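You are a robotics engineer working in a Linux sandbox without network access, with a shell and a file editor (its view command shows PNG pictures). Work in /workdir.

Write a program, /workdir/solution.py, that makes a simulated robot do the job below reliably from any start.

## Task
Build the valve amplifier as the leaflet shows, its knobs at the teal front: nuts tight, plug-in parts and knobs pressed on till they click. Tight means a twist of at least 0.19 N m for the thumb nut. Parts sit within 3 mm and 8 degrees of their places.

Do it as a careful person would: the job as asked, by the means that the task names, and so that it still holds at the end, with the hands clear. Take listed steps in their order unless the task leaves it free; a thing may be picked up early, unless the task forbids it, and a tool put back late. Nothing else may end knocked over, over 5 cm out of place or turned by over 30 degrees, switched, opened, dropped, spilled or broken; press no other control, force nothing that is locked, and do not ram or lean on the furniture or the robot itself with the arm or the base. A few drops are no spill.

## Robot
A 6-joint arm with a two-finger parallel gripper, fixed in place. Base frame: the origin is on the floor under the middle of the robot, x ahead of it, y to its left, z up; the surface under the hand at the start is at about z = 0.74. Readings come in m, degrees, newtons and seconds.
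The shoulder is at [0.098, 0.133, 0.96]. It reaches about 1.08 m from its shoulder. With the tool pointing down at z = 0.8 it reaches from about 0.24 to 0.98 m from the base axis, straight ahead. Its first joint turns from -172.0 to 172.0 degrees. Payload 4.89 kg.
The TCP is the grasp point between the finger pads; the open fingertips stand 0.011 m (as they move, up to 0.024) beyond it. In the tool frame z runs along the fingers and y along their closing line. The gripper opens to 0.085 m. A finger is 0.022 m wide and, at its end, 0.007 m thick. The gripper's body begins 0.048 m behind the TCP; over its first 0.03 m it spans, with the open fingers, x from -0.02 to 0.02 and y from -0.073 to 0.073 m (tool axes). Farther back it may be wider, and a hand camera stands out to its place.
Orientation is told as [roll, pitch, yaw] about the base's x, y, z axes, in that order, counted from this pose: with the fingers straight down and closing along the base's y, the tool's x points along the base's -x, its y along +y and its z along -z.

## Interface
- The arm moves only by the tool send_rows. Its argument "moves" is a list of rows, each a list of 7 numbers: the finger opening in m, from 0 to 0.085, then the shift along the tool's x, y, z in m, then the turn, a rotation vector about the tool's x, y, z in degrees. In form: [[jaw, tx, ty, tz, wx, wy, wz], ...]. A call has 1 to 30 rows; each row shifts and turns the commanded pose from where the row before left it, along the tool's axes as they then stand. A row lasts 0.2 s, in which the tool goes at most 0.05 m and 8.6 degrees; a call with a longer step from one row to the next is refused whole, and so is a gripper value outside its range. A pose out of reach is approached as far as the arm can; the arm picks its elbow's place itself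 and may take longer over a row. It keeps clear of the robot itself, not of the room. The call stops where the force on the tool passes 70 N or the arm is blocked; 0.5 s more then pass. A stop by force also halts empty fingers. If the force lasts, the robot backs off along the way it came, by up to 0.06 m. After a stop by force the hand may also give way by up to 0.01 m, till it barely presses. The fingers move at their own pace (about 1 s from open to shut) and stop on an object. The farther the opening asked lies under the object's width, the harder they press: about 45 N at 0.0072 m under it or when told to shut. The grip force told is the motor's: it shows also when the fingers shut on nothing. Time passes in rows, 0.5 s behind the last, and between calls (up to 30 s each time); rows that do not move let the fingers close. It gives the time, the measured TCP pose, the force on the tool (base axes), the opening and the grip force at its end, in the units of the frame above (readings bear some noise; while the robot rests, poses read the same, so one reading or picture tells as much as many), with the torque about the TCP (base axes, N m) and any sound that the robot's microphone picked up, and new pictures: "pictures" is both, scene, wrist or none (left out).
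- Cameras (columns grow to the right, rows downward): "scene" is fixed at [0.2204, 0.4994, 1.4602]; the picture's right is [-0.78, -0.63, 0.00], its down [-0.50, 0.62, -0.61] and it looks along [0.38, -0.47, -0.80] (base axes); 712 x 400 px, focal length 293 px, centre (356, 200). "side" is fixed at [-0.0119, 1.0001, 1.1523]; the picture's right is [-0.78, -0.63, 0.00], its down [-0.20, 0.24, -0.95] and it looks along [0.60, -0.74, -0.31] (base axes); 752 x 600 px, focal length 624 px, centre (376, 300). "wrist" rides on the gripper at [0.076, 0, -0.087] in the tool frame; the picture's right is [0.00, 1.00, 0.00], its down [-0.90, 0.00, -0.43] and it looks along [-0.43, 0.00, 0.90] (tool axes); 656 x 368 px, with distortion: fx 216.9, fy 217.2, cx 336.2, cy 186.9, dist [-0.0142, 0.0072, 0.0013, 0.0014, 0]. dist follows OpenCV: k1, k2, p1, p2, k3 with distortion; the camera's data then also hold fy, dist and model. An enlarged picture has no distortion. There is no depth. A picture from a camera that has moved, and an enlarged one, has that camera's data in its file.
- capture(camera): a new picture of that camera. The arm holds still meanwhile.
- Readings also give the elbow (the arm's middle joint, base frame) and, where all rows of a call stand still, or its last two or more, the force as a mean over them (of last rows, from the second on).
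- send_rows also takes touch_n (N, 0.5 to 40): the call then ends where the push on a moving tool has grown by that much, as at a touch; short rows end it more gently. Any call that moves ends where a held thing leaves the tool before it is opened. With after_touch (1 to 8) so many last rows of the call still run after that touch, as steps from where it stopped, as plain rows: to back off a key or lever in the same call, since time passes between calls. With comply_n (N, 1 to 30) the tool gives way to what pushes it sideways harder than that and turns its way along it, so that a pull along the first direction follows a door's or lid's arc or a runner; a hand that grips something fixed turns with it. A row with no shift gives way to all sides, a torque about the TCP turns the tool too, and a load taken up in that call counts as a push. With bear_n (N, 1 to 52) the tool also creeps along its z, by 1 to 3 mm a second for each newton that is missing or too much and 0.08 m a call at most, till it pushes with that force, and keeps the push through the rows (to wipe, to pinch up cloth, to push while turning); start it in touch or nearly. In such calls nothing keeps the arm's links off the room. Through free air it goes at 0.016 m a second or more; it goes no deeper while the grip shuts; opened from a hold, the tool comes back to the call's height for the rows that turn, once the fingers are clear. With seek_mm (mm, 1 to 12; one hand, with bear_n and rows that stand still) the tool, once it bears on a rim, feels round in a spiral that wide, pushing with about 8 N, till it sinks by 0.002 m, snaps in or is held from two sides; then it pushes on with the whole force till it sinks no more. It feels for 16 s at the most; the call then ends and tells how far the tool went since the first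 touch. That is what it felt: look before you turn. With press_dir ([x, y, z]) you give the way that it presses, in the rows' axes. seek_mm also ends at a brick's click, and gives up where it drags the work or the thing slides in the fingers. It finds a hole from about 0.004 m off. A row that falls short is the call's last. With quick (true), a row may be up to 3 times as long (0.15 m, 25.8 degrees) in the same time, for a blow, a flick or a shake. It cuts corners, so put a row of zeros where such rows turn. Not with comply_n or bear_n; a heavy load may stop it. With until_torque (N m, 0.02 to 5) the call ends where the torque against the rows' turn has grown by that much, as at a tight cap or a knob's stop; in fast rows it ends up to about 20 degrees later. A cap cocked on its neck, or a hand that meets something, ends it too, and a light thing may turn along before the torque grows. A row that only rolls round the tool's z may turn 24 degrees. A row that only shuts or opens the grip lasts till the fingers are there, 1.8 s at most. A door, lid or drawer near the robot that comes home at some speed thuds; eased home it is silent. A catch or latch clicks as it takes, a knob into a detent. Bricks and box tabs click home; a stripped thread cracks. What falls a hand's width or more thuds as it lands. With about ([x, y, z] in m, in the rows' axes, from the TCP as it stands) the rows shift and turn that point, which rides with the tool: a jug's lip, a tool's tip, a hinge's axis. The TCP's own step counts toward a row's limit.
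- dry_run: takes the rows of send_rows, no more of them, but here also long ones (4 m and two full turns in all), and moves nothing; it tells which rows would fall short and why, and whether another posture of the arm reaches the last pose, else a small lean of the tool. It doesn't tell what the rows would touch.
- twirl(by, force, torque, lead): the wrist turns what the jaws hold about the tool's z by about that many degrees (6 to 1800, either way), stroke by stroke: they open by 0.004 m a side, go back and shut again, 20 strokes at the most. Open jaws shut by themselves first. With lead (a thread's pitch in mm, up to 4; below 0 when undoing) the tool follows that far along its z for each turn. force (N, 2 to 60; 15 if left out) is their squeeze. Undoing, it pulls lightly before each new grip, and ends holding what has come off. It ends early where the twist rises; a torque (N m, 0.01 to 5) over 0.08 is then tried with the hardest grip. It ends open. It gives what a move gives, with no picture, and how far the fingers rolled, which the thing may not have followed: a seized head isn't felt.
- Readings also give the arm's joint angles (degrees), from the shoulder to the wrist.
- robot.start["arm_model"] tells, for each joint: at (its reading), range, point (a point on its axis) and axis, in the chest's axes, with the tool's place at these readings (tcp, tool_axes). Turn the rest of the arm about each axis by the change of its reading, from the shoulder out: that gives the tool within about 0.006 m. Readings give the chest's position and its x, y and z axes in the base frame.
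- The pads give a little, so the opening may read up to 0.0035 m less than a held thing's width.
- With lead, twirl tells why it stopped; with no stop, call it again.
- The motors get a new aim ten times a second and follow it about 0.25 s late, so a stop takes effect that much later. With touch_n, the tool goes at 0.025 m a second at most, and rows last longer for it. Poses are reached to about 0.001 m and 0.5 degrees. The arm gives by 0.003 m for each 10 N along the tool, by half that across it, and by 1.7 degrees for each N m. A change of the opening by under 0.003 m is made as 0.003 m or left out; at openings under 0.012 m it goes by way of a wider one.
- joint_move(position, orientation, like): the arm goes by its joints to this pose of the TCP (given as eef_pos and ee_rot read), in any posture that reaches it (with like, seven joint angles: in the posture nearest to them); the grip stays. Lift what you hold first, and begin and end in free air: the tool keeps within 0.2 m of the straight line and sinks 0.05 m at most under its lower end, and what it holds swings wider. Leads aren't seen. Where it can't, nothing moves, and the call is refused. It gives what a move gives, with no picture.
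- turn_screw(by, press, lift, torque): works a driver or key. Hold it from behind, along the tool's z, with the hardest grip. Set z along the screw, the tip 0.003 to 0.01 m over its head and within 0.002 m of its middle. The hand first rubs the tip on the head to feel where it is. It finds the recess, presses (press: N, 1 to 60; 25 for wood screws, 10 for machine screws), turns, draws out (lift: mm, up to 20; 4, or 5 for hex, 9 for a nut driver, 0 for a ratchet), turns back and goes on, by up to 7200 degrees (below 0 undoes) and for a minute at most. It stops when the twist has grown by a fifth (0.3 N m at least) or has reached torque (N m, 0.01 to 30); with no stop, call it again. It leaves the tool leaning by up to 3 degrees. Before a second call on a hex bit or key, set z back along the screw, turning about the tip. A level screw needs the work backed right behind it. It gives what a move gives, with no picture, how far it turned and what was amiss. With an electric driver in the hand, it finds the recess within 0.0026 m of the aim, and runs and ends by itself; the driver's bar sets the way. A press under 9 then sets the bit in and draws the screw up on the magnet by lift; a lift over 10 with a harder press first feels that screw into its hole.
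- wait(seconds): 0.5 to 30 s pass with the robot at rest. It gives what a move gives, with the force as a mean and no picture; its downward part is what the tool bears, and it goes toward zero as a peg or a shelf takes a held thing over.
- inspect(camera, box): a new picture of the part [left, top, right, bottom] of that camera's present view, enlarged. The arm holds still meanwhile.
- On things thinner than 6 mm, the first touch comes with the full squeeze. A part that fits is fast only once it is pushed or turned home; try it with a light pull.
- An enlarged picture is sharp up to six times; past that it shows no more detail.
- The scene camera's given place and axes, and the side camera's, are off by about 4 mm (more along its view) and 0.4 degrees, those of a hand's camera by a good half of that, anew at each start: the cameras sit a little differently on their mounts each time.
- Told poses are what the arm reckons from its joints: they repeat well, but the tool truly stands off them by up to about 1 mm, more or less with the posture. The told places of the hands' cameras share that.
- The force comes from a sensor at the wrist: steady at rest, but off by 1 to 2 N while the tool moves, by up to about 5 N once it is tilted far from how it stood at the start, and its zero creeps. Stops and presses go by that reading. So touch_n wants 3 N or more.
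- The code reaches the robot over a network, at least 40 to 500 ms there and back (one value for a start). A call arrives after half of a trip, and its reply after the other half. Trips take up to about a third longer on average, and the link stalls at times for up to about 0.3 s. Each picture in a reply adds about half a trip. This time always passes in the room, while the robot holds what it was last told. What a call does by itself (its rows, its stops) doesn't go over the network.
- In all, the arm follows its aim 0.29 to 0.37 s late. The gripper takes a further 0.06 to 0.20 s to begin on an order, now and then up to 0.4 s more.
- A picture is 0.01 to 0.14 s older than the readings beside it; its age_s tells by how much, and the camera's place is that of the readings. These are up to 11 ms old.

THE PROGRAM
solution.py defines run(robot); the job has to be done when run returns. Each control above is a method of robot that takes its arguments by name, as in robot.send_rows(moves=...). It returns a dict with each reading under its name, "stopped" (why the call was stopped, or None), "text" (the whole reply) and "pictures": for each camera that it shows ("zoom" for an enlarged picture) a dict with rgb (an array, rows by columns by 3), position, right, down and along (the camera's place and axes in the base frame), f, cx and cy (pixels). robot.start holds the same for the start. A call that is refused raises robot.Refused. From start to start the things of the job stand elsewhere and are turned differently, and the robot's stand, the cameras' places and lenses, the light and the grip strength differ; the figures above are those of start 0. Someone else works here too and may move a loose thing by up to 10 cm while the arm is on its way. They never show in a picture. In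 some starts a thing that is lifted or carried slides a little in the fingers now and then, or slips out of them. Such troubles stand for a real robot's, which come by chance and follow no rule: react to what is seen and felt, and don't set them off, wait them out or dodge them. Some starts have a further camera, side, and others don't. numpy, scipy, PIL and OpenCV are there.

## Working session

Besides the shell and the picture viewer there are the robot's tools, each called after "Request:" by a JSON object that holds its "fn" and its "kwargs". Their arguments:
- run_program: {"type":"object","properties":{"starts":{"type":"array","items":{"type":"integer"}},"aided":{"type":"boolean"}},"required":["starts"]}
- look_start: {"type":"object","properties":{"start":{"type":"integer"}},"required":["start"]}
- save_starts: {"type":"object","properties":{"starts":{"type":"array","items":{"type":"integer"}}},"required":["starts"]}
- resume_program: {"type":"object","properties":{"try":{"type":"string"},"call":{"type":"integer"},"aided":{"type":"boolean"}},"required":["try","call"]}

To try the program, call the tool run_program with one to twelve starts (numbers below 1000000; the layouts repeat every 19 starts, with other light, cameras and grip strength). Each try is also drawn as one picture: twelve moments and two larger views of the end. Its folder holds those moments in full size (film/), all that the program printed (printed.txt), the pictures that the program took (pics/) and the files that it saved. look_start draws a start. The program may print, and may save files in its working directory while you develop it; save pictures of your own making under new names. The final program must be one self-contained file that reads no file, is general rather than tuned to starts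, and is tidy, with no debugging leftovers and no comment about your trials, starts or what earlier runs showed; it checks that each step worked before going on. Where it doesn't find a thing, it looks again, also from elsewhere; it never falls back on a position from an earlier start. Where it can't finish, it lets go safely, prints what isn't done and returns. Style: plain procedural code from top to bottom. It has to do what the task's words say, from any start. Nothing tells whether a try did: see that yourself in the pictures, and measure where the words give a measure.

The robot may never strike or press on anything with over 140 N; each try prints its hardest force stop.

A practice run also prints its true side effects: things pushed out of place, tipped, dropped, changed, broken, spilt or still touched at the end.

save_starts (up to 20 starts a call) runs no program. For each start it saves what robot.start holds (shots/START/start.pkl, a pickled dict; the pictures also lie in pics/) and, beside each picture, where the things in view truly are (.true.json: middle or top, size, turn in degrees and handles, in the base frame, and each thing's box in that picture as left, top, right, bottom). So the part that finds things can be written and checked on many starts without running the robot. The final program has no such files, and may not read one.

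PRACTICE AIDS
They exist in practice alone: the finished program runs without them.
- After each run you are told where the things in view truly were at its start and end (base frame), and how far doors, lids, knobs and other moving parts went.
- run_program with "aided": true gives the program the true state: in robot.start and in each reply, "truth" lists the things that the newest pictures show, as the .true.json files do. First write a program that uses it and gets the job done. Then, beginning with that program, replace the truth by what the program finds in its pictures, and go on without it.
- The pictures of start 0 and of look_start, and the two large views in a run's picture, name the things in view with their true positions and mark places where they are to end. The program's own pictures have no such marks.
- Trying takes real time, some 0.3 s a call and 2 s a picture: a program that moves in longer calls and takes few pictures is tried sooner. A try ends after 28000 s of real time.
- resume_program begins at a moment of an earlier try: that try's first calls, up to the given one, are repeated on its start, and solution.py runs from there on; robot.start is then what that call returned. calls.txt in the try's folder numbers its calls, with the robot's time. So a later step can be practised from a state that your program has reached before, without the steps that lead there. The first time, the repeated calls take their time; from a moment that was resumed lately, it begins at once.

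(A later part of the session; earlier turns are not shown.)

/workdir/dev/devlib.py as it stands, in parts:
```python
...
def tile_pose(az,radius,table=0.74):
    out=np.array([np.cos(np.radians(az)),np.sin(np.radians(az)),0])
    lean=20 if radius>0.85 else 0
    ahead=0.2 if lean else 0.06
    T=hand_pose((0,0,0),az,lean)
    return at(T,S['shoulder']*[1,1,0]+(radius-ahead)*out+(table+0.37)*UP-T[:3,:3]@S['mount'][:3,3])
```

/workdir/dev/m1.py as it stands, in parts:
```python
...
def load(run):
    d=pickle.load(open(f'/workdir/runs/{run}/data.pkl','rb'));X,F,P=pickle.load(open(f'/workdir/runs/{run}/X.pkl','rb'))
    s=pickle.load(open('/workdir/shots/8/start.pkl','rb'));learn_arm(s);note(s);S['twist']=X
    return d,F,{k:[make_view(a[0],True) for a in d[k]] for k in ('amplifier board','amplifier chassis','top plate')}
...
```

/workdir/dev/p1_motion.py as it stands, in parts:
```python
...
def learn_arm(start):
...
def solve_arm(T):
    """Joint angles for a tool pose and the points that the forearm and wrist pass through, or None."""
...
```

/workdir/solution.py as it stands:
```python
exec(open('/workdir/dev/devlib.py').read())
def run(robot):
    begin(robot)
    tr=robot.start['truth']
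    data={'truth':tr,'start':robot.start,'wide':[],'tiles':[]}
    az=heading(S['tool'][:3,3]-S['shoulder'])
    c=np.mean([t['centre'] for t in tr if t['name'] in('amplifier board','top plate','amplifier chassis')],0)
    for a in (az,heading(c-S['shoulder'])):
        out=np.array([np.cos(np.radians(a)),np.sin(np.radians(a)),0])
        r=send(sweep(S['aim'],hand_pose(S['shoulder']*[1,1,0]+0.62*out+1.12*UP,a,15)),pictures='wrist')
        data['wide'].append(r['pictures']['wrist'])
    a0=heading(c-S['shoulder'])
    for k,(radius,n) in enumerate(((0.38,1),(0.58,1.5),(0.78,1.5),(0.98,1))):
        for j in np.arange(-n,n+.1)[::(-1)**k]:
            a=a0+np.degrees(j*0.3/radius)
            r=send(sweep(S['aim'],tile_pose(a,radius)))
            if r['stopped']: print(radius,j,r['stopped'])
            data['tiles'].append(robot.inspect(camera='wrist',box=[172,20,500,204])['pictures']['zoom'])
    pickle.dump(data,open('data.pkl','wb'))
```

```bash
cd /workdir/dev; cat p1_motion.py; cat p2_shapes.py
```

```text
import cv2
import numpy as np
from scipy import ndimage
from scipy.spatial.transform import Rotation

MM = 0.001
UP = np.array([0.0, 0.0, 1.0])
DOWN = np.diag([-1.0, 1.0, -1.0, 1.0])
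OPEN = 0.085

S = {}


# ---------------------------------------------------------------- poses

def pose(position=(0, 0, 0), turn=(0, 0, 0)):
    """A 4x4 pose from a position and a rotation vector in degrees."""
    T = np.eye(4)
    T[:3, :3] = cv2.Rodrigues(np.radians(np.array(turn, float)))[0]
    T[:3, 3] = position
    return T


def turn_of(T):
    return Rotation.from_matrix(T[:3, :3]).as_rotvec(degrees=True)


def inv(T):
    return np.linalg.inv(T)


def apply(T, points):
    return np.asarray(points, float) @ T[:3, :3].T + T[:3, 3]


def at(T, position):
    T = T.copy()
    T[:3, 3] = position
    return T


def raised(T, height):
    return at(T, T[:3, 3] + height * UP)


def yawed(position, yaw):
    return pose(position, (0, 0, yaw))


def heading(vector):
    return np.degrees(np.arctan2(vector[1], vector[0]))


def wrap(angle):
    return (angle + 180) % 360 - 180


def unit(vector):
    return vector / np.linalg.norm(vector, axis=-1, keepdims=True)


def hand_pose(position, yaw, lean=0.0):
    """Fingers down, the camera looking towards yaw; a lean swings the fingertips that way."""
    return yawed(position, yaw) @ pose(turn=(0, -lean, 0)) @ DOWN


# ---------------------------------------------------------------- the arm

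def learn_arm(start):
    model = start['arm_model']
    point = np.array(model['point']) + start['chest position']
    side = np.array(model['axis'][1])
    flat = lambda v: np.linalg.norm(v - (v @ side) * side)
    S['shoulder'] = point[0]
    S['upper'], S['fore'] = flat(point[3] - point[1]), flat(point[4] - point[3])
    S['wrist'] = abs((point[6] - point[5]) @ model['axis'][5])
    S['offset'] = (point[6] - point[0]) @ side
    S['tool_length'] = (np.array(model['tcp']) - model['point'][5]) @ model['axis'][6]
    S['limits'] = np.array(model['range'])[[0, 1, 3, 4, 5, 6]]
    tool = np.eye(4)
    tool[:3, :3] = Rotation.from_matrix(np.array(start['chest axes']).T @ np.array(model['tool_axes']).T).as_matrix()
    tool[:3, 3] = start['eef_pos']
    S['mount'] = inv(tool) @ told_camera(start['pictures']['wrist'])
    S['aim'] = tool


def solve_arm(T):
    """Joint angles for a tool pose and the points that the forearm and wrist pass through, or None."""
    z = T[:3, 2]
    centre = T[:3, 3] - S['tool_length'] * z - S['shoulder']
    radius = np.hypot(*centre[:2])
    if radius < S['offset'] + 0.1:
        return None
    q1 = np.arctan2(centre[1], centre[0]) - np.arcsin(S['offset'] / radius)
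    out, side = np.array([np.cos(q1), np.sin(q1), 0]), np.array([-np.sin(q1), np.cos(q1), 0])
    link = unit(np.cross(z, side))
    wrist = centre - S['wrist'] * link
    a, b, u, v = S['upper'], S['fore'], wrist @ out, wrist[2]
    bend = (u * u + v * v - a * a - b * b) / (2 * a * b)
    if not -0.85 < bend < 0.975:
        return None
    q3 = np.arccos(bend)
    q2 = np.arctan2(u, v) - np.arctan2(b * np.sin(q3), a + b * bend)
    q = np.degrees([q1, q2, q3, q2 + q3 + np.arctan2(link[2], link @ out), np.arccos(side @ z),
                    np.arctan2(link @ T[:3, 1], -link @ T[:3, 0])])
    if np.any(q < S['limits'][:, 0] + 4) or np.any(q > S['limits'][:, 1] - 4) or abs(q[4] - 90) > 62:
        return None
    elbow, end = a * (np.sin(q2) * out + np.cos(q2) * UP), u * out + v * UP
    chain = [end + k * (elbow - end) for k in (0.45, 0.3, 0.15, 0)] + [(end + wrist) / 2, wrist, centre, centre + 0.07 * z]
    return q, np.array(chain) + S['shoulder']


def note(reply):
    """Keep the newest readings."""
    if 'eef_pos' in reply:
        S['reply'] = reply
        S['tool'] = np.eye(4)
        S['tool'][:3, :3] = Rotation.from_euler('xyz', reply['ee_rot'], degrees=True).as_matrix() @ DOWN[:3, :3]
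        S['tool'][:3, 3] = reply['eef_pos']
    return reply


def send(poses, jaw=None, **options):
    """Drive through the poses, one row for each."""
    S['jaw'] = S['jaw'] if jaw is None else float(np.clip(jaw, 0, OPEN))
    for first in range(0, len(poses), 30):
        rows = []
        for T in poses[first:first + 30]:
            step = inv(S['aim']) @ T
            rows.append([S['jaw'], *np.round(step[:3, 3], 6).tolist(), *np.round(turn_of(step), 4).tolist()])
            S['aim'] = T
        reply = note(S['robot'].send_rows(moves=rows, **options))
        if reply['stopped']:
            S['aim'] = S['tool']
            break
    return reply


def between(A, B, step=0.04, turn=7.5):
    """Poses on the straight way from A to B."""
    rotation = turn_of(inv(A) @ B)
    shift = B[:3, 3] - A[:3, 3]
    n = int(max(1, np.ceil(np.linalg.norm(shift) / step), np.ceil(np.linalg.norm(rotation) / turn)))
    return [at(A @ pose(turn=rotation * k / n), A[:3, 3] + shift * k / n) for k in range(1, n + 1)]


def sweep(A, B, step=0.045):
    """Poses on an arc about the robot from A to B, turning the way that the wrist allows, or None."""
    ends = solve_arm(A), solve_arm(B)
    if ends[1] is None:
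        return None
    a, b = A[:3, 3] - S['shoulder'], B[:3, 3] - S['shoulder']
    swing = wrap(heading(b) - heading(a))
    change = B[:3, :3] @ A[:3, :3].T
    spin = np.degrees(np.arctan2(change[1, 0] - change[0, 1], change[0, 0] + change[1, 1]))
    if ends[0] is not None:
        spin += 360 * np.round(((ends[1][0] - ends[0][0]) @ [1, 0, 0, 0, 0, -1] - spin) / 360)
    rest = turn_of(inv(A) @ yawed((0, 0, 0), -spin) @ B)
    ra, rb = np.hypot(*a[:2]), np.hypot(*b[:2])
    length = np.linalg.norm([max(ra, rb) * np.radians(swing), rb - ra, b[2] - a[2]])
    n = int(max(1, np.ceil(length / step), np.ceil((abs(spin) + np.linalg.norm(rest)) / 8.3)))
    poses = []
    for t in np.arange(1, n + 1) / n:
        angle, radius = np.radians(heading(a) + t * swing), ra + t * (rb - ra)
        place = S['shoulder'] + [radius * np.cos(angle), radius * np.sin(angle), a[2] + t * (b[2] - a[2])]
        poses.append(at(yawed((0, 0, 0), t * spin) @ A @ pose(turn=t * rest), place))
    return poses


# ---------------------------------------------------------------- cameras

def told_camera(picture):
    T = np.eye(4)
    T[:3, :3] = Rotation.from_matrix(np.array([picture['right'], picture['down'], picture['along']]).T).as_matrix()
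    T[:3, 3] = picture['position']
    return T


# ---------------------------------------------------------------- shapes
# A shape is an array of upright prisms: round or not, x, y, bottom, top, half width, half depth.
# A prism without height is an outline drawn on a face.

def box(x, y, bottom, top, width, depth):
    return [0, x * MM, y * MM, bottom * MM, top * MM, width * MM / 2, depth * MM / 2]


def rod(x, y, bottom, top, diameter):
    return [1] + box(x, y, bottom, top, diameter, diameter)[1:]


def edges(shape, spacing, eye=None):
    """Points on the edges of a shape and their directions; a rod's sides are its contours from the eye."""
    points, ways = [], []
    for is_round, x, y, bottom, top, a, b in shape:
        if is_round:
            n = max(12, int(2 * np.pi * a / spacing))
            angle = np.arange(n) * 2 * np.pi / n
            rim, way = a * np.c_[np.cos(angle), np.sin(angle)], np.c_[-np.sin(angle), np.cos(angle)]
            if eye is None:
                posts = rim[::max(1, n // 8)]
            else:
                angle = np.arctan2(eye[1] - y, eye[0] - x) + np.arccos(min(1, a / np.hypot(eye[0] - x, eye[1] - y))) * np.array([-1, 1])
                posts = a * np.c_[np.cos(angle), np.sin(angle)]
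        else:
            posts = np.array([[-a, -b], [a, -b], [a, b], [-a, b]])
            sides = np.roll(posts, -1, 0) - posts
            counts = np.maximum(2, (np.abs(sides).max(1) / spacing).astype(int))
            rim = np.vstack([p + np.outer((np.arange(n) + 0.5) / n, s) for p, s, n in zip(posts, sides, counts)])
            way = np.repeat(unit(sides), counts, 0)
        for z in {bottom, top}:
            points.append(np.c_[rim + (x, y), np.full(len(rim), z)])
            ways.append(np.c_[way, np.zeros(len(rim))])
        levels = np.linspace(bottom, top, int((top - bottom) / spacing) + 2)
        levels = levels if eye is None else levels[1:-1]
        points.append(np.c_[np.tile(posts + (x, y), (len(levels), 1)), np.repeat(levels, len(posts))])
        ways.append(np.tile(UP, (len(levels) * len(posts), 1)))
    return np.vstack(points), np.vstack(ways)


def distance(shape, points):
    """How far each point is outside the shape."""
    is_round, x, y, bottom, top, a, b = shape.T[:, :, None]
    u, v = np.abs(points[:, 0] - x), np.abs(points[:, 1] - y)
    u, v = np.where(is_round, np.hypot(u, v), u) - a, np.where(is_round, -1, v - b)
    w = np.maximum(bottom - points[:, 2], points[:, 2] - top)
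    outside = np.sqrt(np.maximum(u, 0) ** 2 + np.maximum(v, 0) ** 2 + np.maximum(w, 0) ** 2)
    return (outside + np.minimum(np.maximum(np.maximum(u, v), w), 0)).min(0)


def hidden(shape, points, eye, margin=-0.2 * MM):
    """Which points the shape, grown by the margin, hides from the eye."""
    is_round, x, y, bottom, top, a, b = shape[shape[:, 4] - shape[:, 3] > -2 * margin].T[:, :, None]
    ray = eye - points + 1e-9
    u, v = points[:, 0] - x, points[:, 1] - y
    enter, leave = 0.0, 1.0
    for low, high, k in ((-a - u, a - u, 0), (-b - v, b - v, 1), (bottom - points[:, 2], top - points[:, 2], 2)):
        one, other = (low - margin) / ray[:, k], (high + margin) / ray[:, k]
        enter, leave = np.maximum(enter, np.minimum(one, other)), np.minimum(leave, np.maximum(one, other))
    t = np.clip(-(u * ray[:, 0] + v * ray[:, 1]) / (ray[:, 0] ** 2 + ray[:, 1] ** 2), enter, leave)
    through = np.hypot(u + t * ray[:, 0], v + t * ray[:, 1]) < a + margin
    return ((enter < leave) & (through | (is_round == 0))).any(0)


def fingertip(opening):
    """How far the fingertips stand beyond the grasp point."""
    return np.sqrt(0.0575 ** 2 - (opening / 2 - 0.0055) ** 2) - 0.033


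def hand_shape(opening):
    """The gripper in the tool frame, pads first."""
    tip, gap = fingertip(opening) / MM, opening / MM / 2
    fingers = [box(0, side * (gap + thick / 2), tip - start, tip - end, wide, thick)
               for wide, thick, start, end in ((22, 7, 38, 0), (15, 14, 38, 6), (22, 21, 38, 26), (28, 34, 58, 38))
               for side in (-1, 1)]
    return np.array(fingers + [box(0, 0, -60, -47, 36, 2 * min(gap + 46, 76)), box(0, 0, -95, -60, 40, 2 * min(gap + 56, 74)),
                               rod(0, 0, -175, -100, 84), box(-43, 0, -119, -81, 25, 35), box(81, 0, -115, -81, 35, 32),
                               box(50, 0, -126, -100, 30, 14)])
```

```bash
cd /workdir/dev; cat p3_fit.py; cat devlib.py; cat mont.py
```

```text
# ---------------------------------------------------------------- fitting shapes to pictures

def camera_of(view):
    return view['told'] @ S['twist'] if view['on_hand'] else view['told']


def project(view, points):
    """Pixels and depths of points in the base frame."""
    local = apply(inv(camera_of(view)), points)
    depth = np.maximum(local[..., 2:], 1e-3)
    return local[..., :2] / depth * view['f'] + view['centre'], depth[..., 0]


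def locate(view, pixels, height):
    """The points at this height that the pixels show."""
    camera = camera_of(view)
    flat = (np.asarray(pixels, float) - view['centre']) / view['f']
    ray = np.concatenate([flat, np.ones_like(flat[..., :1])], -1) @ camera[:3, :3].T
    return camera[:3, 3] + ray * (height - camera[2, 3]) / np.minimum(ray[..., 2:], -1e-3)


def sample(image, pixels):
    pixels = np.asarray(pixels, np.float32)
    grid = pixels if pixels.ndim == 3 else pixels[None]
    return cv2.remap(image, grid, None, cv2.INTER_LINEAR, borderMode=cv2.BORDER_REPLICATE).reshape(pixels.shape[:-1] + image.shape[2:])


def in_sight(view, points, others=(), border=3):
    """Which points are inside the picture and hidden neither by the hand nor by the other things."""
    pixels, depth = project(view, points)
    seen = (depth > 0.02) & np.all((pixels > border) & (pixels < np.array(view['rgb'].shape[1::-1]) - 1 - border), 1)
    eye = camera_of(view)[:3, 3]
    for shape, T in [(hand_shape(view['opening'])[:10], view['tool']), *others]:
        seen[seen] = ~hidden(shape, apply(inv(T), points[seen]), apply(inv(T), eye), 0.6 * MM)
    return seen


def visible_edges(shape, T, view, others=(), pixels_apart=5):
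    eye = apply(inv(T), camera_of(view)[:3, 3])
    points, ways = edges(shape, pixels_apart * np.linalg.norm(eye) / view['f'], eye)
    keep = ~hidden(shape, points, eye) & in_sight(view, apply(T, points), others)
    return points[keep], ways[keep]


def find_edges(view, points, ways, reach):
    """For each edge point the nearest clear edge of the picture: its normal, offset and strength."""
    pixels = project(view, points)[0]
    along = unit(project(view, points + 1e-4 * ways)[0] - pixels + 1e-9)
    normal = along[:, ::-1] * (1, -1)
    steps = np.arange(-np.ceil(2 * reach) - 2, np.ceil(2 * reach) + 2.1, 0.5)
    line = pixels[:, None] + steps[:, None] * normal[:, None]
    profile = sum(sample(view['smooth'], line + k * along[:, None]) for k in (-2, 0, 2)) / 3
    slope = np.linalg.norm(profile[:, 2:] - profile[:, :-2], axis=2)
    before, here, after = slope[:, :-2], slope[:, 1:-1], slope[:, 2:]
    strength = np.where((here >= before) & (here > after), here ** 2 / (here ** 2 + (2.5 * view['grain']) ** 2), 0)
    offset = steps[2:-2] + 0.25 * (before - after) / np.minimum(before - 2 * here + after, -1e-6)
    best = (np.arange(len(points)), (strength * here ** 0.25 * np.exp(-0.5 * (steps[2:-2] / reach) ** 2)).argmax(1))
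    return normal, np.where(strength[best] > 0, offset[best], 99), strength[best]


def fit(shape, T, views, slack, reach=3 * MM, others=(), calibrate=False):
    """Move a shape till its edges lie on those of the pictures.

    slack tells how far it may go along (mm) and about (degrees) its own axes. With calibrate, the hand
    camera's place on its mount is corrected too. Gives the pose and the share of its edges that were found.
    """
    spread = np.r_[slack, (3, 3, 3, 0.5, 0.5, 0.5) if calibrate else np.zeros(6)] + 1e-4
    scale = np.tile(np.repeat([MM, np.pi / 180], 3), 2)
    moved, score = np.zeros(12), 0.0
    for shrink in (1, 1, 0.7, 0.5, 0.35, 0.25, 0.15, 0.1, 0, 0, 0):
        if shrink in (1, 0.25):
            seen = [visible_edges(shape, T, view, others) for view in views]
        lhs, rhs, found = np.diag(spread ** -2.0), -moved * spread ** -2.0, []
        for view, (points, ways) in zip(views, seen):
            if len(points) < 8:
                continue
            local_from_shape = inv(camera_of(view)) @ T
            local = apply(local_from_shape, points)
            width = max(1.0, shrink * reach * view['f'] / np.median(local[:, 2]))
            normal, offset, strength = find_edges(view, apply(T, points), ways @ T[:3, :3].T, width)
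            push = np.c_[normal, -(normal * local[:, :2]).sum(1) / local[:, 2]] * view['f'] / local[:, 2:]
            own = push @ local_from_shape[:3, :3]
            jacobian = np.c_[own, np.cross(points, own), -push, -np.cross(local, push)] * scale
            weight = strength * np.maximum(0, 1 - (offset / (2 * width)) ** 2) ** 2 / (4 * width ** 2)
            lhs += jacobian.T @ (jacobian * weight[:, None])
            rhs += jacobian.T @ (weight * offset)
            found.append(strength * (np.abs(offset) < 1.3))
        if not found:
            return T, 0.0
        step = np.linalg.solve(lhs, rhs)
        moved += step
        T = T @ pose(step[:3] * MM, step[3:6])
        if calibrate:
            S['twist'] = S['twist'] @ pose(step[6:9] * MM, step[9:])
        score = np.concatenate(found).mean()
    return T, score


def make_view(picture, on_hand):
    """A picture without distortion, with what fitting needs."""
    rgb = picture['rgb']
    if 'dist' in picture:
        lens = lambda fy: np.array([[picture['f'], 0, picture['cx']], [0, fy, picture['cy']], [0, 0, 1]])
        rgb = cv2.undistort(rgb, lens(picture['fy']), np.array(picture['dist']), None, lens(picture['f']))
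    smooth = cv2.GaussianBlur(np.sqrt(rgb.astype(np.float32) + 10), (0, 0), 0.8)
    told = told_camera(picture)
    return {'rgb': rgb, 'smooth': smooth, 'grain': np.median(np.linalg.norm(np.diff(smooth, axis=1), axis=2)) + 0.02,
            'f': picture['f'], 'centre': np.array([picture['cx'], picture['cy']]), 'told': told, 'on_hand': on_hand,
            'tool': told @ inv(S['mount']) if on_hand else S['tool'], 'opening': S['reply']['width']}
import pickle, time, os
exec(open('/workdir/dev/p1_motion.py').read())
def begin(robot):
    S['robot']=robot; learn_arm(robot.start); note(robot.start); S['jaw']=OPEN
def proj0(c,P):
    P=np.atleast_2d(P)-c['position']; z=P@c['along']
    return np.c_[c['cx']+c['f']*(P@c['right'])/z,c['cy']+c['f']*(P@c['down'])/z],z
def zoom0(P,hw):
    C=S['tool']@S['mount']; c=dict(S['robot'].start['pictures']['wrist'],position=C[:3,3],right=C[:3,0],down=C[:3,1],along=C[:3,2])
    (uv,),(d,)=proj0(c,P); w=max(55,hw*c['f']/d); h=w*368/656
    return S['robot'].inspect(camera='wrist',box=[int(max(0,uv[0]-w)),int(max(0,uv[1]-h)),int(min(656,uv[0]+w)),int(min(368,uv[1]+h))])['pictures']['zoom']
for _f in ('p2_shapes','p3_fit'): exec(open(f'/workdir/dev/{_f}.py').read())
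np.set_printoptions(precision=3,suppress=True,linewidth=200)
def draw(view,items,k=2,others=(),gain=1.3):
    im=cv2.resize(np.clip(view['rgb'][...,::-1]*gain,0,255).astype(np.uint8),None,fx=k,fy=k,interpolation=cv2.INTER_CUBIC)
    for shape,T in items:
        p,w=visible_edges(shape,T,view,others)
        if len(p)==0: continue
        n,o,s=find_edges(view,apply(T,p),w@T[:3,:3].T,1.0)
        for (u,v),oo,ss in zip(project(view,apply(T,p))[0],o,s):
            cv2.circle(im,(int(((u+.5)*k-.5)*16),int(((v+.5)*k-.5)*16)),16,(0,255,255) if abs(oo)<1.3 and ss>.5 else (255,0,255),-1,cv2.LINE_AA,4)
    return im
def refine_prism(shape,i,T,views,free,reach=(4,3,2,1.5,1,1,1)):
    """dev: fit the free columns of prism i"""
    shape=shape.copy()
    for r in reach:
        A=[];b=[];W=[]
        for v in views:
            eye=apply(inv(T),camera_of(v)[:3,3])
            p,w=edges(shape[i:i+1],0.001,eye)
            k=~hidden(shape,p,eye)&in_sight(v,apply(T,p));p,w=p[k],w[k]
            if len(p)<5: continue
            n,o,s=find_edges(v,apply(T,p),w@T[:3,:3].T,r)
            rd,x,y,z0,z1,a,bb=shape[i]
            t=(p[:,2]-z0)/(z1-z0) if z1>z0 else np.ones(len(p));Z=0*t
            D={'x':np.c_[Z+1,Z,Z],'y':np.c_[Z,Z+1,Z],'b':np.c_[Z,Z,1-t],'t':np.c_[Z,Z,t],'w':np.c_[(p[:,0]-x)/a/2,(p[:,1]-y)/a/2*rd,Z],'d':np.c_[Z,(p[:,1]-y)/bb/2,Z]}
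            u0=project(v,apply(T,p))[0]
            A.append(np.array([((project(v,apply(T,p+D[f]*1e-4))[0]-u0)*n).sum(1)*10 for f in free]).T);b.append(o);W.append(s*np.maximum(0,1-(o/(2*r))**2)**2)
        A=np.vstack(A);b=np.concatenate(b);W=np.concatenate(W)
        d=np.linalg.solve(A.T@(A*W[:,None])+np.eye(len(free)),A.T@(W*b))*MM
        for f,dd in zip(free,d):
            if f=='x':shape[i,1]+=dd
            if f=='y':shape[i,2]+=dd
            if f=='t':
                if shape[i,3]==shape[i,4]: shape[i,3]+=dd
                shape[i,4]+=dd
            if f=='b':shape[i,3]+=dd
            if f=='w':
                shape[i,5]+=dd/2
                if shape[i,0]:shape[i,6]+=dd/2
            if f=='d':shape[i,6]+=dd/2
    print(i,'rod' if shape[i,0] else 'box',np.round(shape[i,1:]*[1000,1000,1000,1000,2000,2000],2),'w',W.mean().round(2))
    return shape
def ortho_med(views,F,z,hw=.1,hh=.07,res=.0002,step=10,gain=1.5):
    xs=np.arange(-hw,hw+1e-9,res);ys=-np.arange(-hh,hh+1e-9,res)
    g=apply(F,np.stack(list(np.meshgrid(xs,ys))+[np.full((len(ys),len(xs)),z)],-1));st=[]
    for v in views:
        uv=project(v,g)[0];o=sample(v['rgb'],uv).astype(np.float32)
        o[np.any((uv<0)|(uv>np.array(v['rgb'].shape[1::-1])-1),-1)]=np.nan;st.append(o)
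    im=np.clip(np.nan_to_num(np.nanmedian(st,0))*gain,0,255).astype(np.uint8)[...,::-1].copy()
    for k in range(-400,401,step):
        u=int(round((k*MM+hw)/res));v=int(round((hh-k*MM)/res))
        if 0<=u<im.shape[1]: cv2.line(im,(u,0),(u,8),(0,255,255),1);cv2.putText(im,str(k),(u-10,22),0,0.35,(0,255,255),1)
        if 0<=v<im.shape[0]: cv2.line(im,(0,v),(8,v),(0,255,255),1);cv2.putText(im,str(k),(10,v+4),0,0.35,(0,255,255),1)
    return im
def tile_pose(az,radius,table=0.74):
    out=np.array([np.cos(np.radians(az)),np.sin(np.radians(az)),0])
    lean=20 if radius>0.85 else 0
    ahead=0.2 if lean else 0.06
    T=hand_pose((0,0,0),az,lean)
    return at(T,S['shoulder']*[1,1,0]+(radius-ahead)*out+(table+0.37)*UP-T[:3,:3]@S['mount'][:3,3])
import sys,cv2,numpy as np,glob
# usage: mont.py out cols rot180 files...
out,cols,r=sys.argv[1],int(sys.argv[2]),int(sys.argv[3])
ims=[]
for f in sys.argv[4:]:
    im=cv2.imread(f)
    if r: im=im[::-1,::-1].copy()
    cv2.putText(im,f.split('/')[-1][:-4],(3,14),0,0.5,(0,255,255),1)
    ims.append(im)
H=max(i.shape[0] for i in ims);W=max(i.shape[1] for i in ims)
ims=[cv2.copyMakeBorder(i,0,H-i.shape[0],0,W-i.shape[1],0) for i in ims]
while len(ims)%cols: ims.append(ims[0]*0)
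cv2.imwrite(out,np.vstack([np.hstack(ims[k:k+cols]) for k in range(0,len(ims),cols)]))
```

View /workdir/start0/pics/000_scene.png

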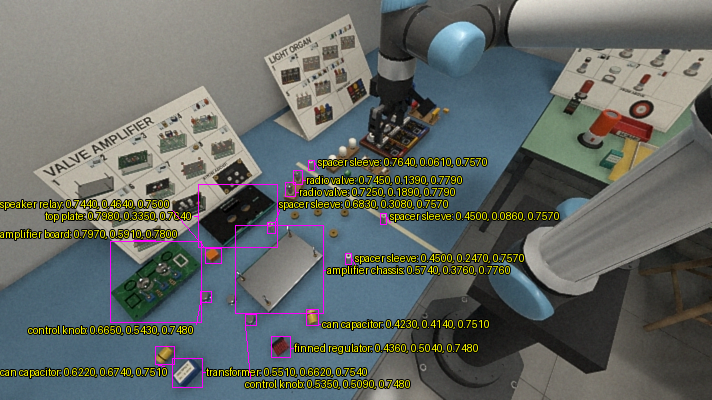

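```bash
cd /workdir; head -40 /tmp/tr.txt; ls shots/0 shots/0/pics; python3 -c "
import json,glob
t=json.load(open(glob.glob('shots/0/pics/*wrist.true.json')[0]));print(json.dumps(t)[:1200])"
```

```text
--- 0
   amplifier board [0.797, 0.591, 0.78] [0.18, 0.116, 0.052] -88.0 0 [0.754, 0.806] 
   amplifier chassis [0.574, 0.376, 0.776] [0.19, 0.127, 0.071] 90.0 0 [0.74, 0.811] 
   can capacitor [0.423, 0.414, 0.751] [0.022, 0.022, 0.029] 148.0 90 [0.74, 0.762] 
   can capacitor [0.622, 0.674, 0.751] [0.022, 0.022, 0.029] -84.0 90 [0.74, 0.762] 
   control knob [0.535, 0.509, 0.748] [0.021, 0.021, 0.016] -81.0 0 [0.74, 0.756] 
   control knob [0.665, 0.543, 0.748] [0.021, 0.021, 0.016] -57.0 0 [0.74, 0.756] 
   finned regulator [0.436, 0.504, 0.748] [0.016, 0.03, 0.029] 168.0 90 [0.74, 0.756] 
   radio valve [0.725, 0.189, 0.779] [0.022, 0.022, 0.068] -69.0 0 [0.745, 0.813] 
   radio valve [0.745, 0.139, 0.779] [0.022, 0.022, 0.068] -69.0 0 [0.745, 0.813] 
   spacer sleeve [0.45, 0.086, 0.757] [0.015, 0.015, 0.034] 165.0 0 [0.74, 0.774] 
   spacer sleeve [0.45, 0.247, 0.757] [0.015, 0.015, 0.034] 169.0 0 [0.74, 0.774] 
   spacer sleeve [0.683, 0.308, 0.757] [0.015, 0.015, 0.034] -131.0 0 [0.74, 0.774] 
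   spacer sleeve [0.764, 0.061, 0.757] [0.015, 0.015, 0.034] -166.0 0 [0.74, 0.774] 
   speaker relay [0.744, 0.464, 0.75] [0.02, 0.027, 0.026] 85.0 90 [0.74, 0.76] 
   top plate [0.798, 0.335, 0.764] [0.19, 0.124, 0.021] -91.0 0 [0.754, 0.775] 
   transformer [0.551, 0.662, 0.754] [0.042, 0.03, 0.028] -90.0 0 [0.74, 0.768] 
--- 1
   amplifier board [0.781, -0.766, 0.78] [0.18, 0.116, 0.052] 170.0 0 [0.754, 0.806] 
   amplifier chassis [0.552, -0.476, 0.776] [0.19, 0.127, 0.071] 4.0 0 [0.74, 0.811] 
   can capacitor [0.401, -0.485, 0.751] [0.022, 0.022, 0.029] -129.0 90 [0.74, 0.762] 
   can capacitor [0.529, -0.582, 0.751] [0.022, 0.022, 0.029] -23.0 90 [0.74, 0.762] 
   control knob [0.594, -0.585, 0.748] [0.021, 0.021, 0.016] 169.0 0 [0.74, 0.756] 
   control knob [0.695, -0.628, 0.748] [0.021, 0.021, 0.016] 75.0 0 [0.74, 0.756] 
   finned regulator [0.804, -0.538, 0.748] [0.016, 0.03, 0.029] 137.0 90 [0.74, 0.756] 
   radio valve [0.274, -0.765, 0.779] [0.022, 0.022, 0.068] 150.0 0 [0.745, 0.813] 
   radio valve [0.321, -0.793, 0.779] [0.022, 0.022, 0.068] 150.0 0 [0.745, 0.813] 
   spacer sleeve [0.29, -0.851, 0.757] [0.015, 0.015, 0.034] 4.0 0 [0.74, 0.774] 
   spacer sleeve [0.292, -0.666, 0.757] [0.015, 0.015, 0.034] 150.0 0 [0.74, 0.774] 
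   spacer sleeve [0.459, -0.598, 0.757] [0.015, 0.015, 0.034] 20.0 0 [0.74, 0.774] 
   spacer sleeve [0.607, -0.672, 0.757] [0.015, 0.015, 0.034] 116.0 0 [0.74, 0.774] 
   speaker relay [0.492, -0.665, 0.75] [0.02, 0.027, 0.026] 94.0 90 [0.74, 0.76] 
   top plate [0.481, -0.766, 0.764] [0.19, 0.124, 0.021] -179.0 0 [0.754, 0.775] 
   transformer [0.853, -0.615, 0.754] [0.042, 0.03, 0.028] 137.0 0 [0.74, 0.768] 
--- 2
   amplifier board [0.795, 0.413, 0.78] [0.18, 0.116, 0.052] -90.0 0 [0.754, 0.806] 
   amplifier chassis [0.593, 0.237, 0.776] [0.19, 0.127, 0.071] -31.0 0 [0.74, 0.811] 
   can capacitor [0.516, 0.381, 0.751] [0.022, 0.022, 0.029] 140.0 90 [0.74, 0.762] 
   can capacitor [0.544, 0.503, 0.751] [0.022, 0.022, 0.029] -135.0 90 [0.74, 0.762] 
   control knob [0.643, 0.385, 0.748] [0.021, 0.021, 0.016] -80.0 0 [0.74, 0.756] 
shots/0:
pics
start.pkl

shots/0/pics:
000_scene.json
000_scene.png
000_scene.true.json
000_side.json
000_side.png
000_side.true.json
000_wrist.json
000_wrist.png
000_wrist.true.json
{"time_s": 0.0, "things": [{"name": "amplifier chassis", "centre": [0.574, 0.376, 0.776], "size": [0.19, 0.127, 0.071], "yaw": 90.0, "tilt": 0, "foot_top_z": [0.74, 0.811], "box": [485, 135, 680, 222]}, {"name": "amplifier board", "centre": [0.797, 0.591, 0.78], "size": [0.18, 0.116, 0.052], "yaw": -88.0, "tilt": 0, "foot_top_z": [0.754, 0.806], "box": [559, 253, 682, 299]}, {"name": "top plate", "centre": [0.798, 0.335, 0.764], "size": [0.19, 0.124, 0.021], "yaw": -91.0, "tilt": 0, "foot_top_z": [0.754, 0.775], "box": [462, 252, 550, 297]}, {"name": "spacer sleeve", "centre": [0.45, 0.247, 0.757], "size": [0.015, 0.015, 0.034], "yaw": 169.0, "tilt": 0, "foot_top_z": [0.74, 0.774], "box": [492, 89, 520, 102]}, {"name": "spacer sleeve", "centre": [0.45, 0.086, 0.757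], "size": [0.015, 0.015, 0.034], "yaw": 165.0, "tilt": 0, "foot_top_z": [0.74, 0.774], "box": [383, 89, 399, 102]}, {"name": "spacer sleeve", "centre": [0.764, 0.061, 0.757], "size": [0.015, 0.015, 0.034], "yaw": -166.0, "tilt": 0, "foot_top_z": [0.74, 0.774], "box": [357, 255, 366, 273]}, {"name": "spacer sleeve", "centre": [0.683, 0.308, 0.757], "size": [0.015, 0.015, 0.034], "yaw": -131.0, "tilt": 0, "foot_top_z": [0.
```

```bash
cd /workdir; sed -i 's/(table+0.37)\*UP/(table+0.41)*UP/' dev/devlib.py; sed -i 's/0.62\*out+1.12\*UP/0.62*out+1.15*UP/' solution.py; cp solution.py dev/survey_collect.py; python3 -c "
exec(open('dev/devlib.py').read())
st=pickle.load(open('shots/0/start.pkl','rb'));learn_arm(st)
for r in (.38,.58,.78,.98):
    T=tile_pose(10,r);print(r,T[:3,3],solve_arm(T) is not None)
"
```

```text
0.38 [0.45  0.068 1.062] True
0.58 [0.647 0.103 1.062] True
0.78 [0.844 0.138 1.062] True
0.98 [0.928 0.153 1.094] True
```

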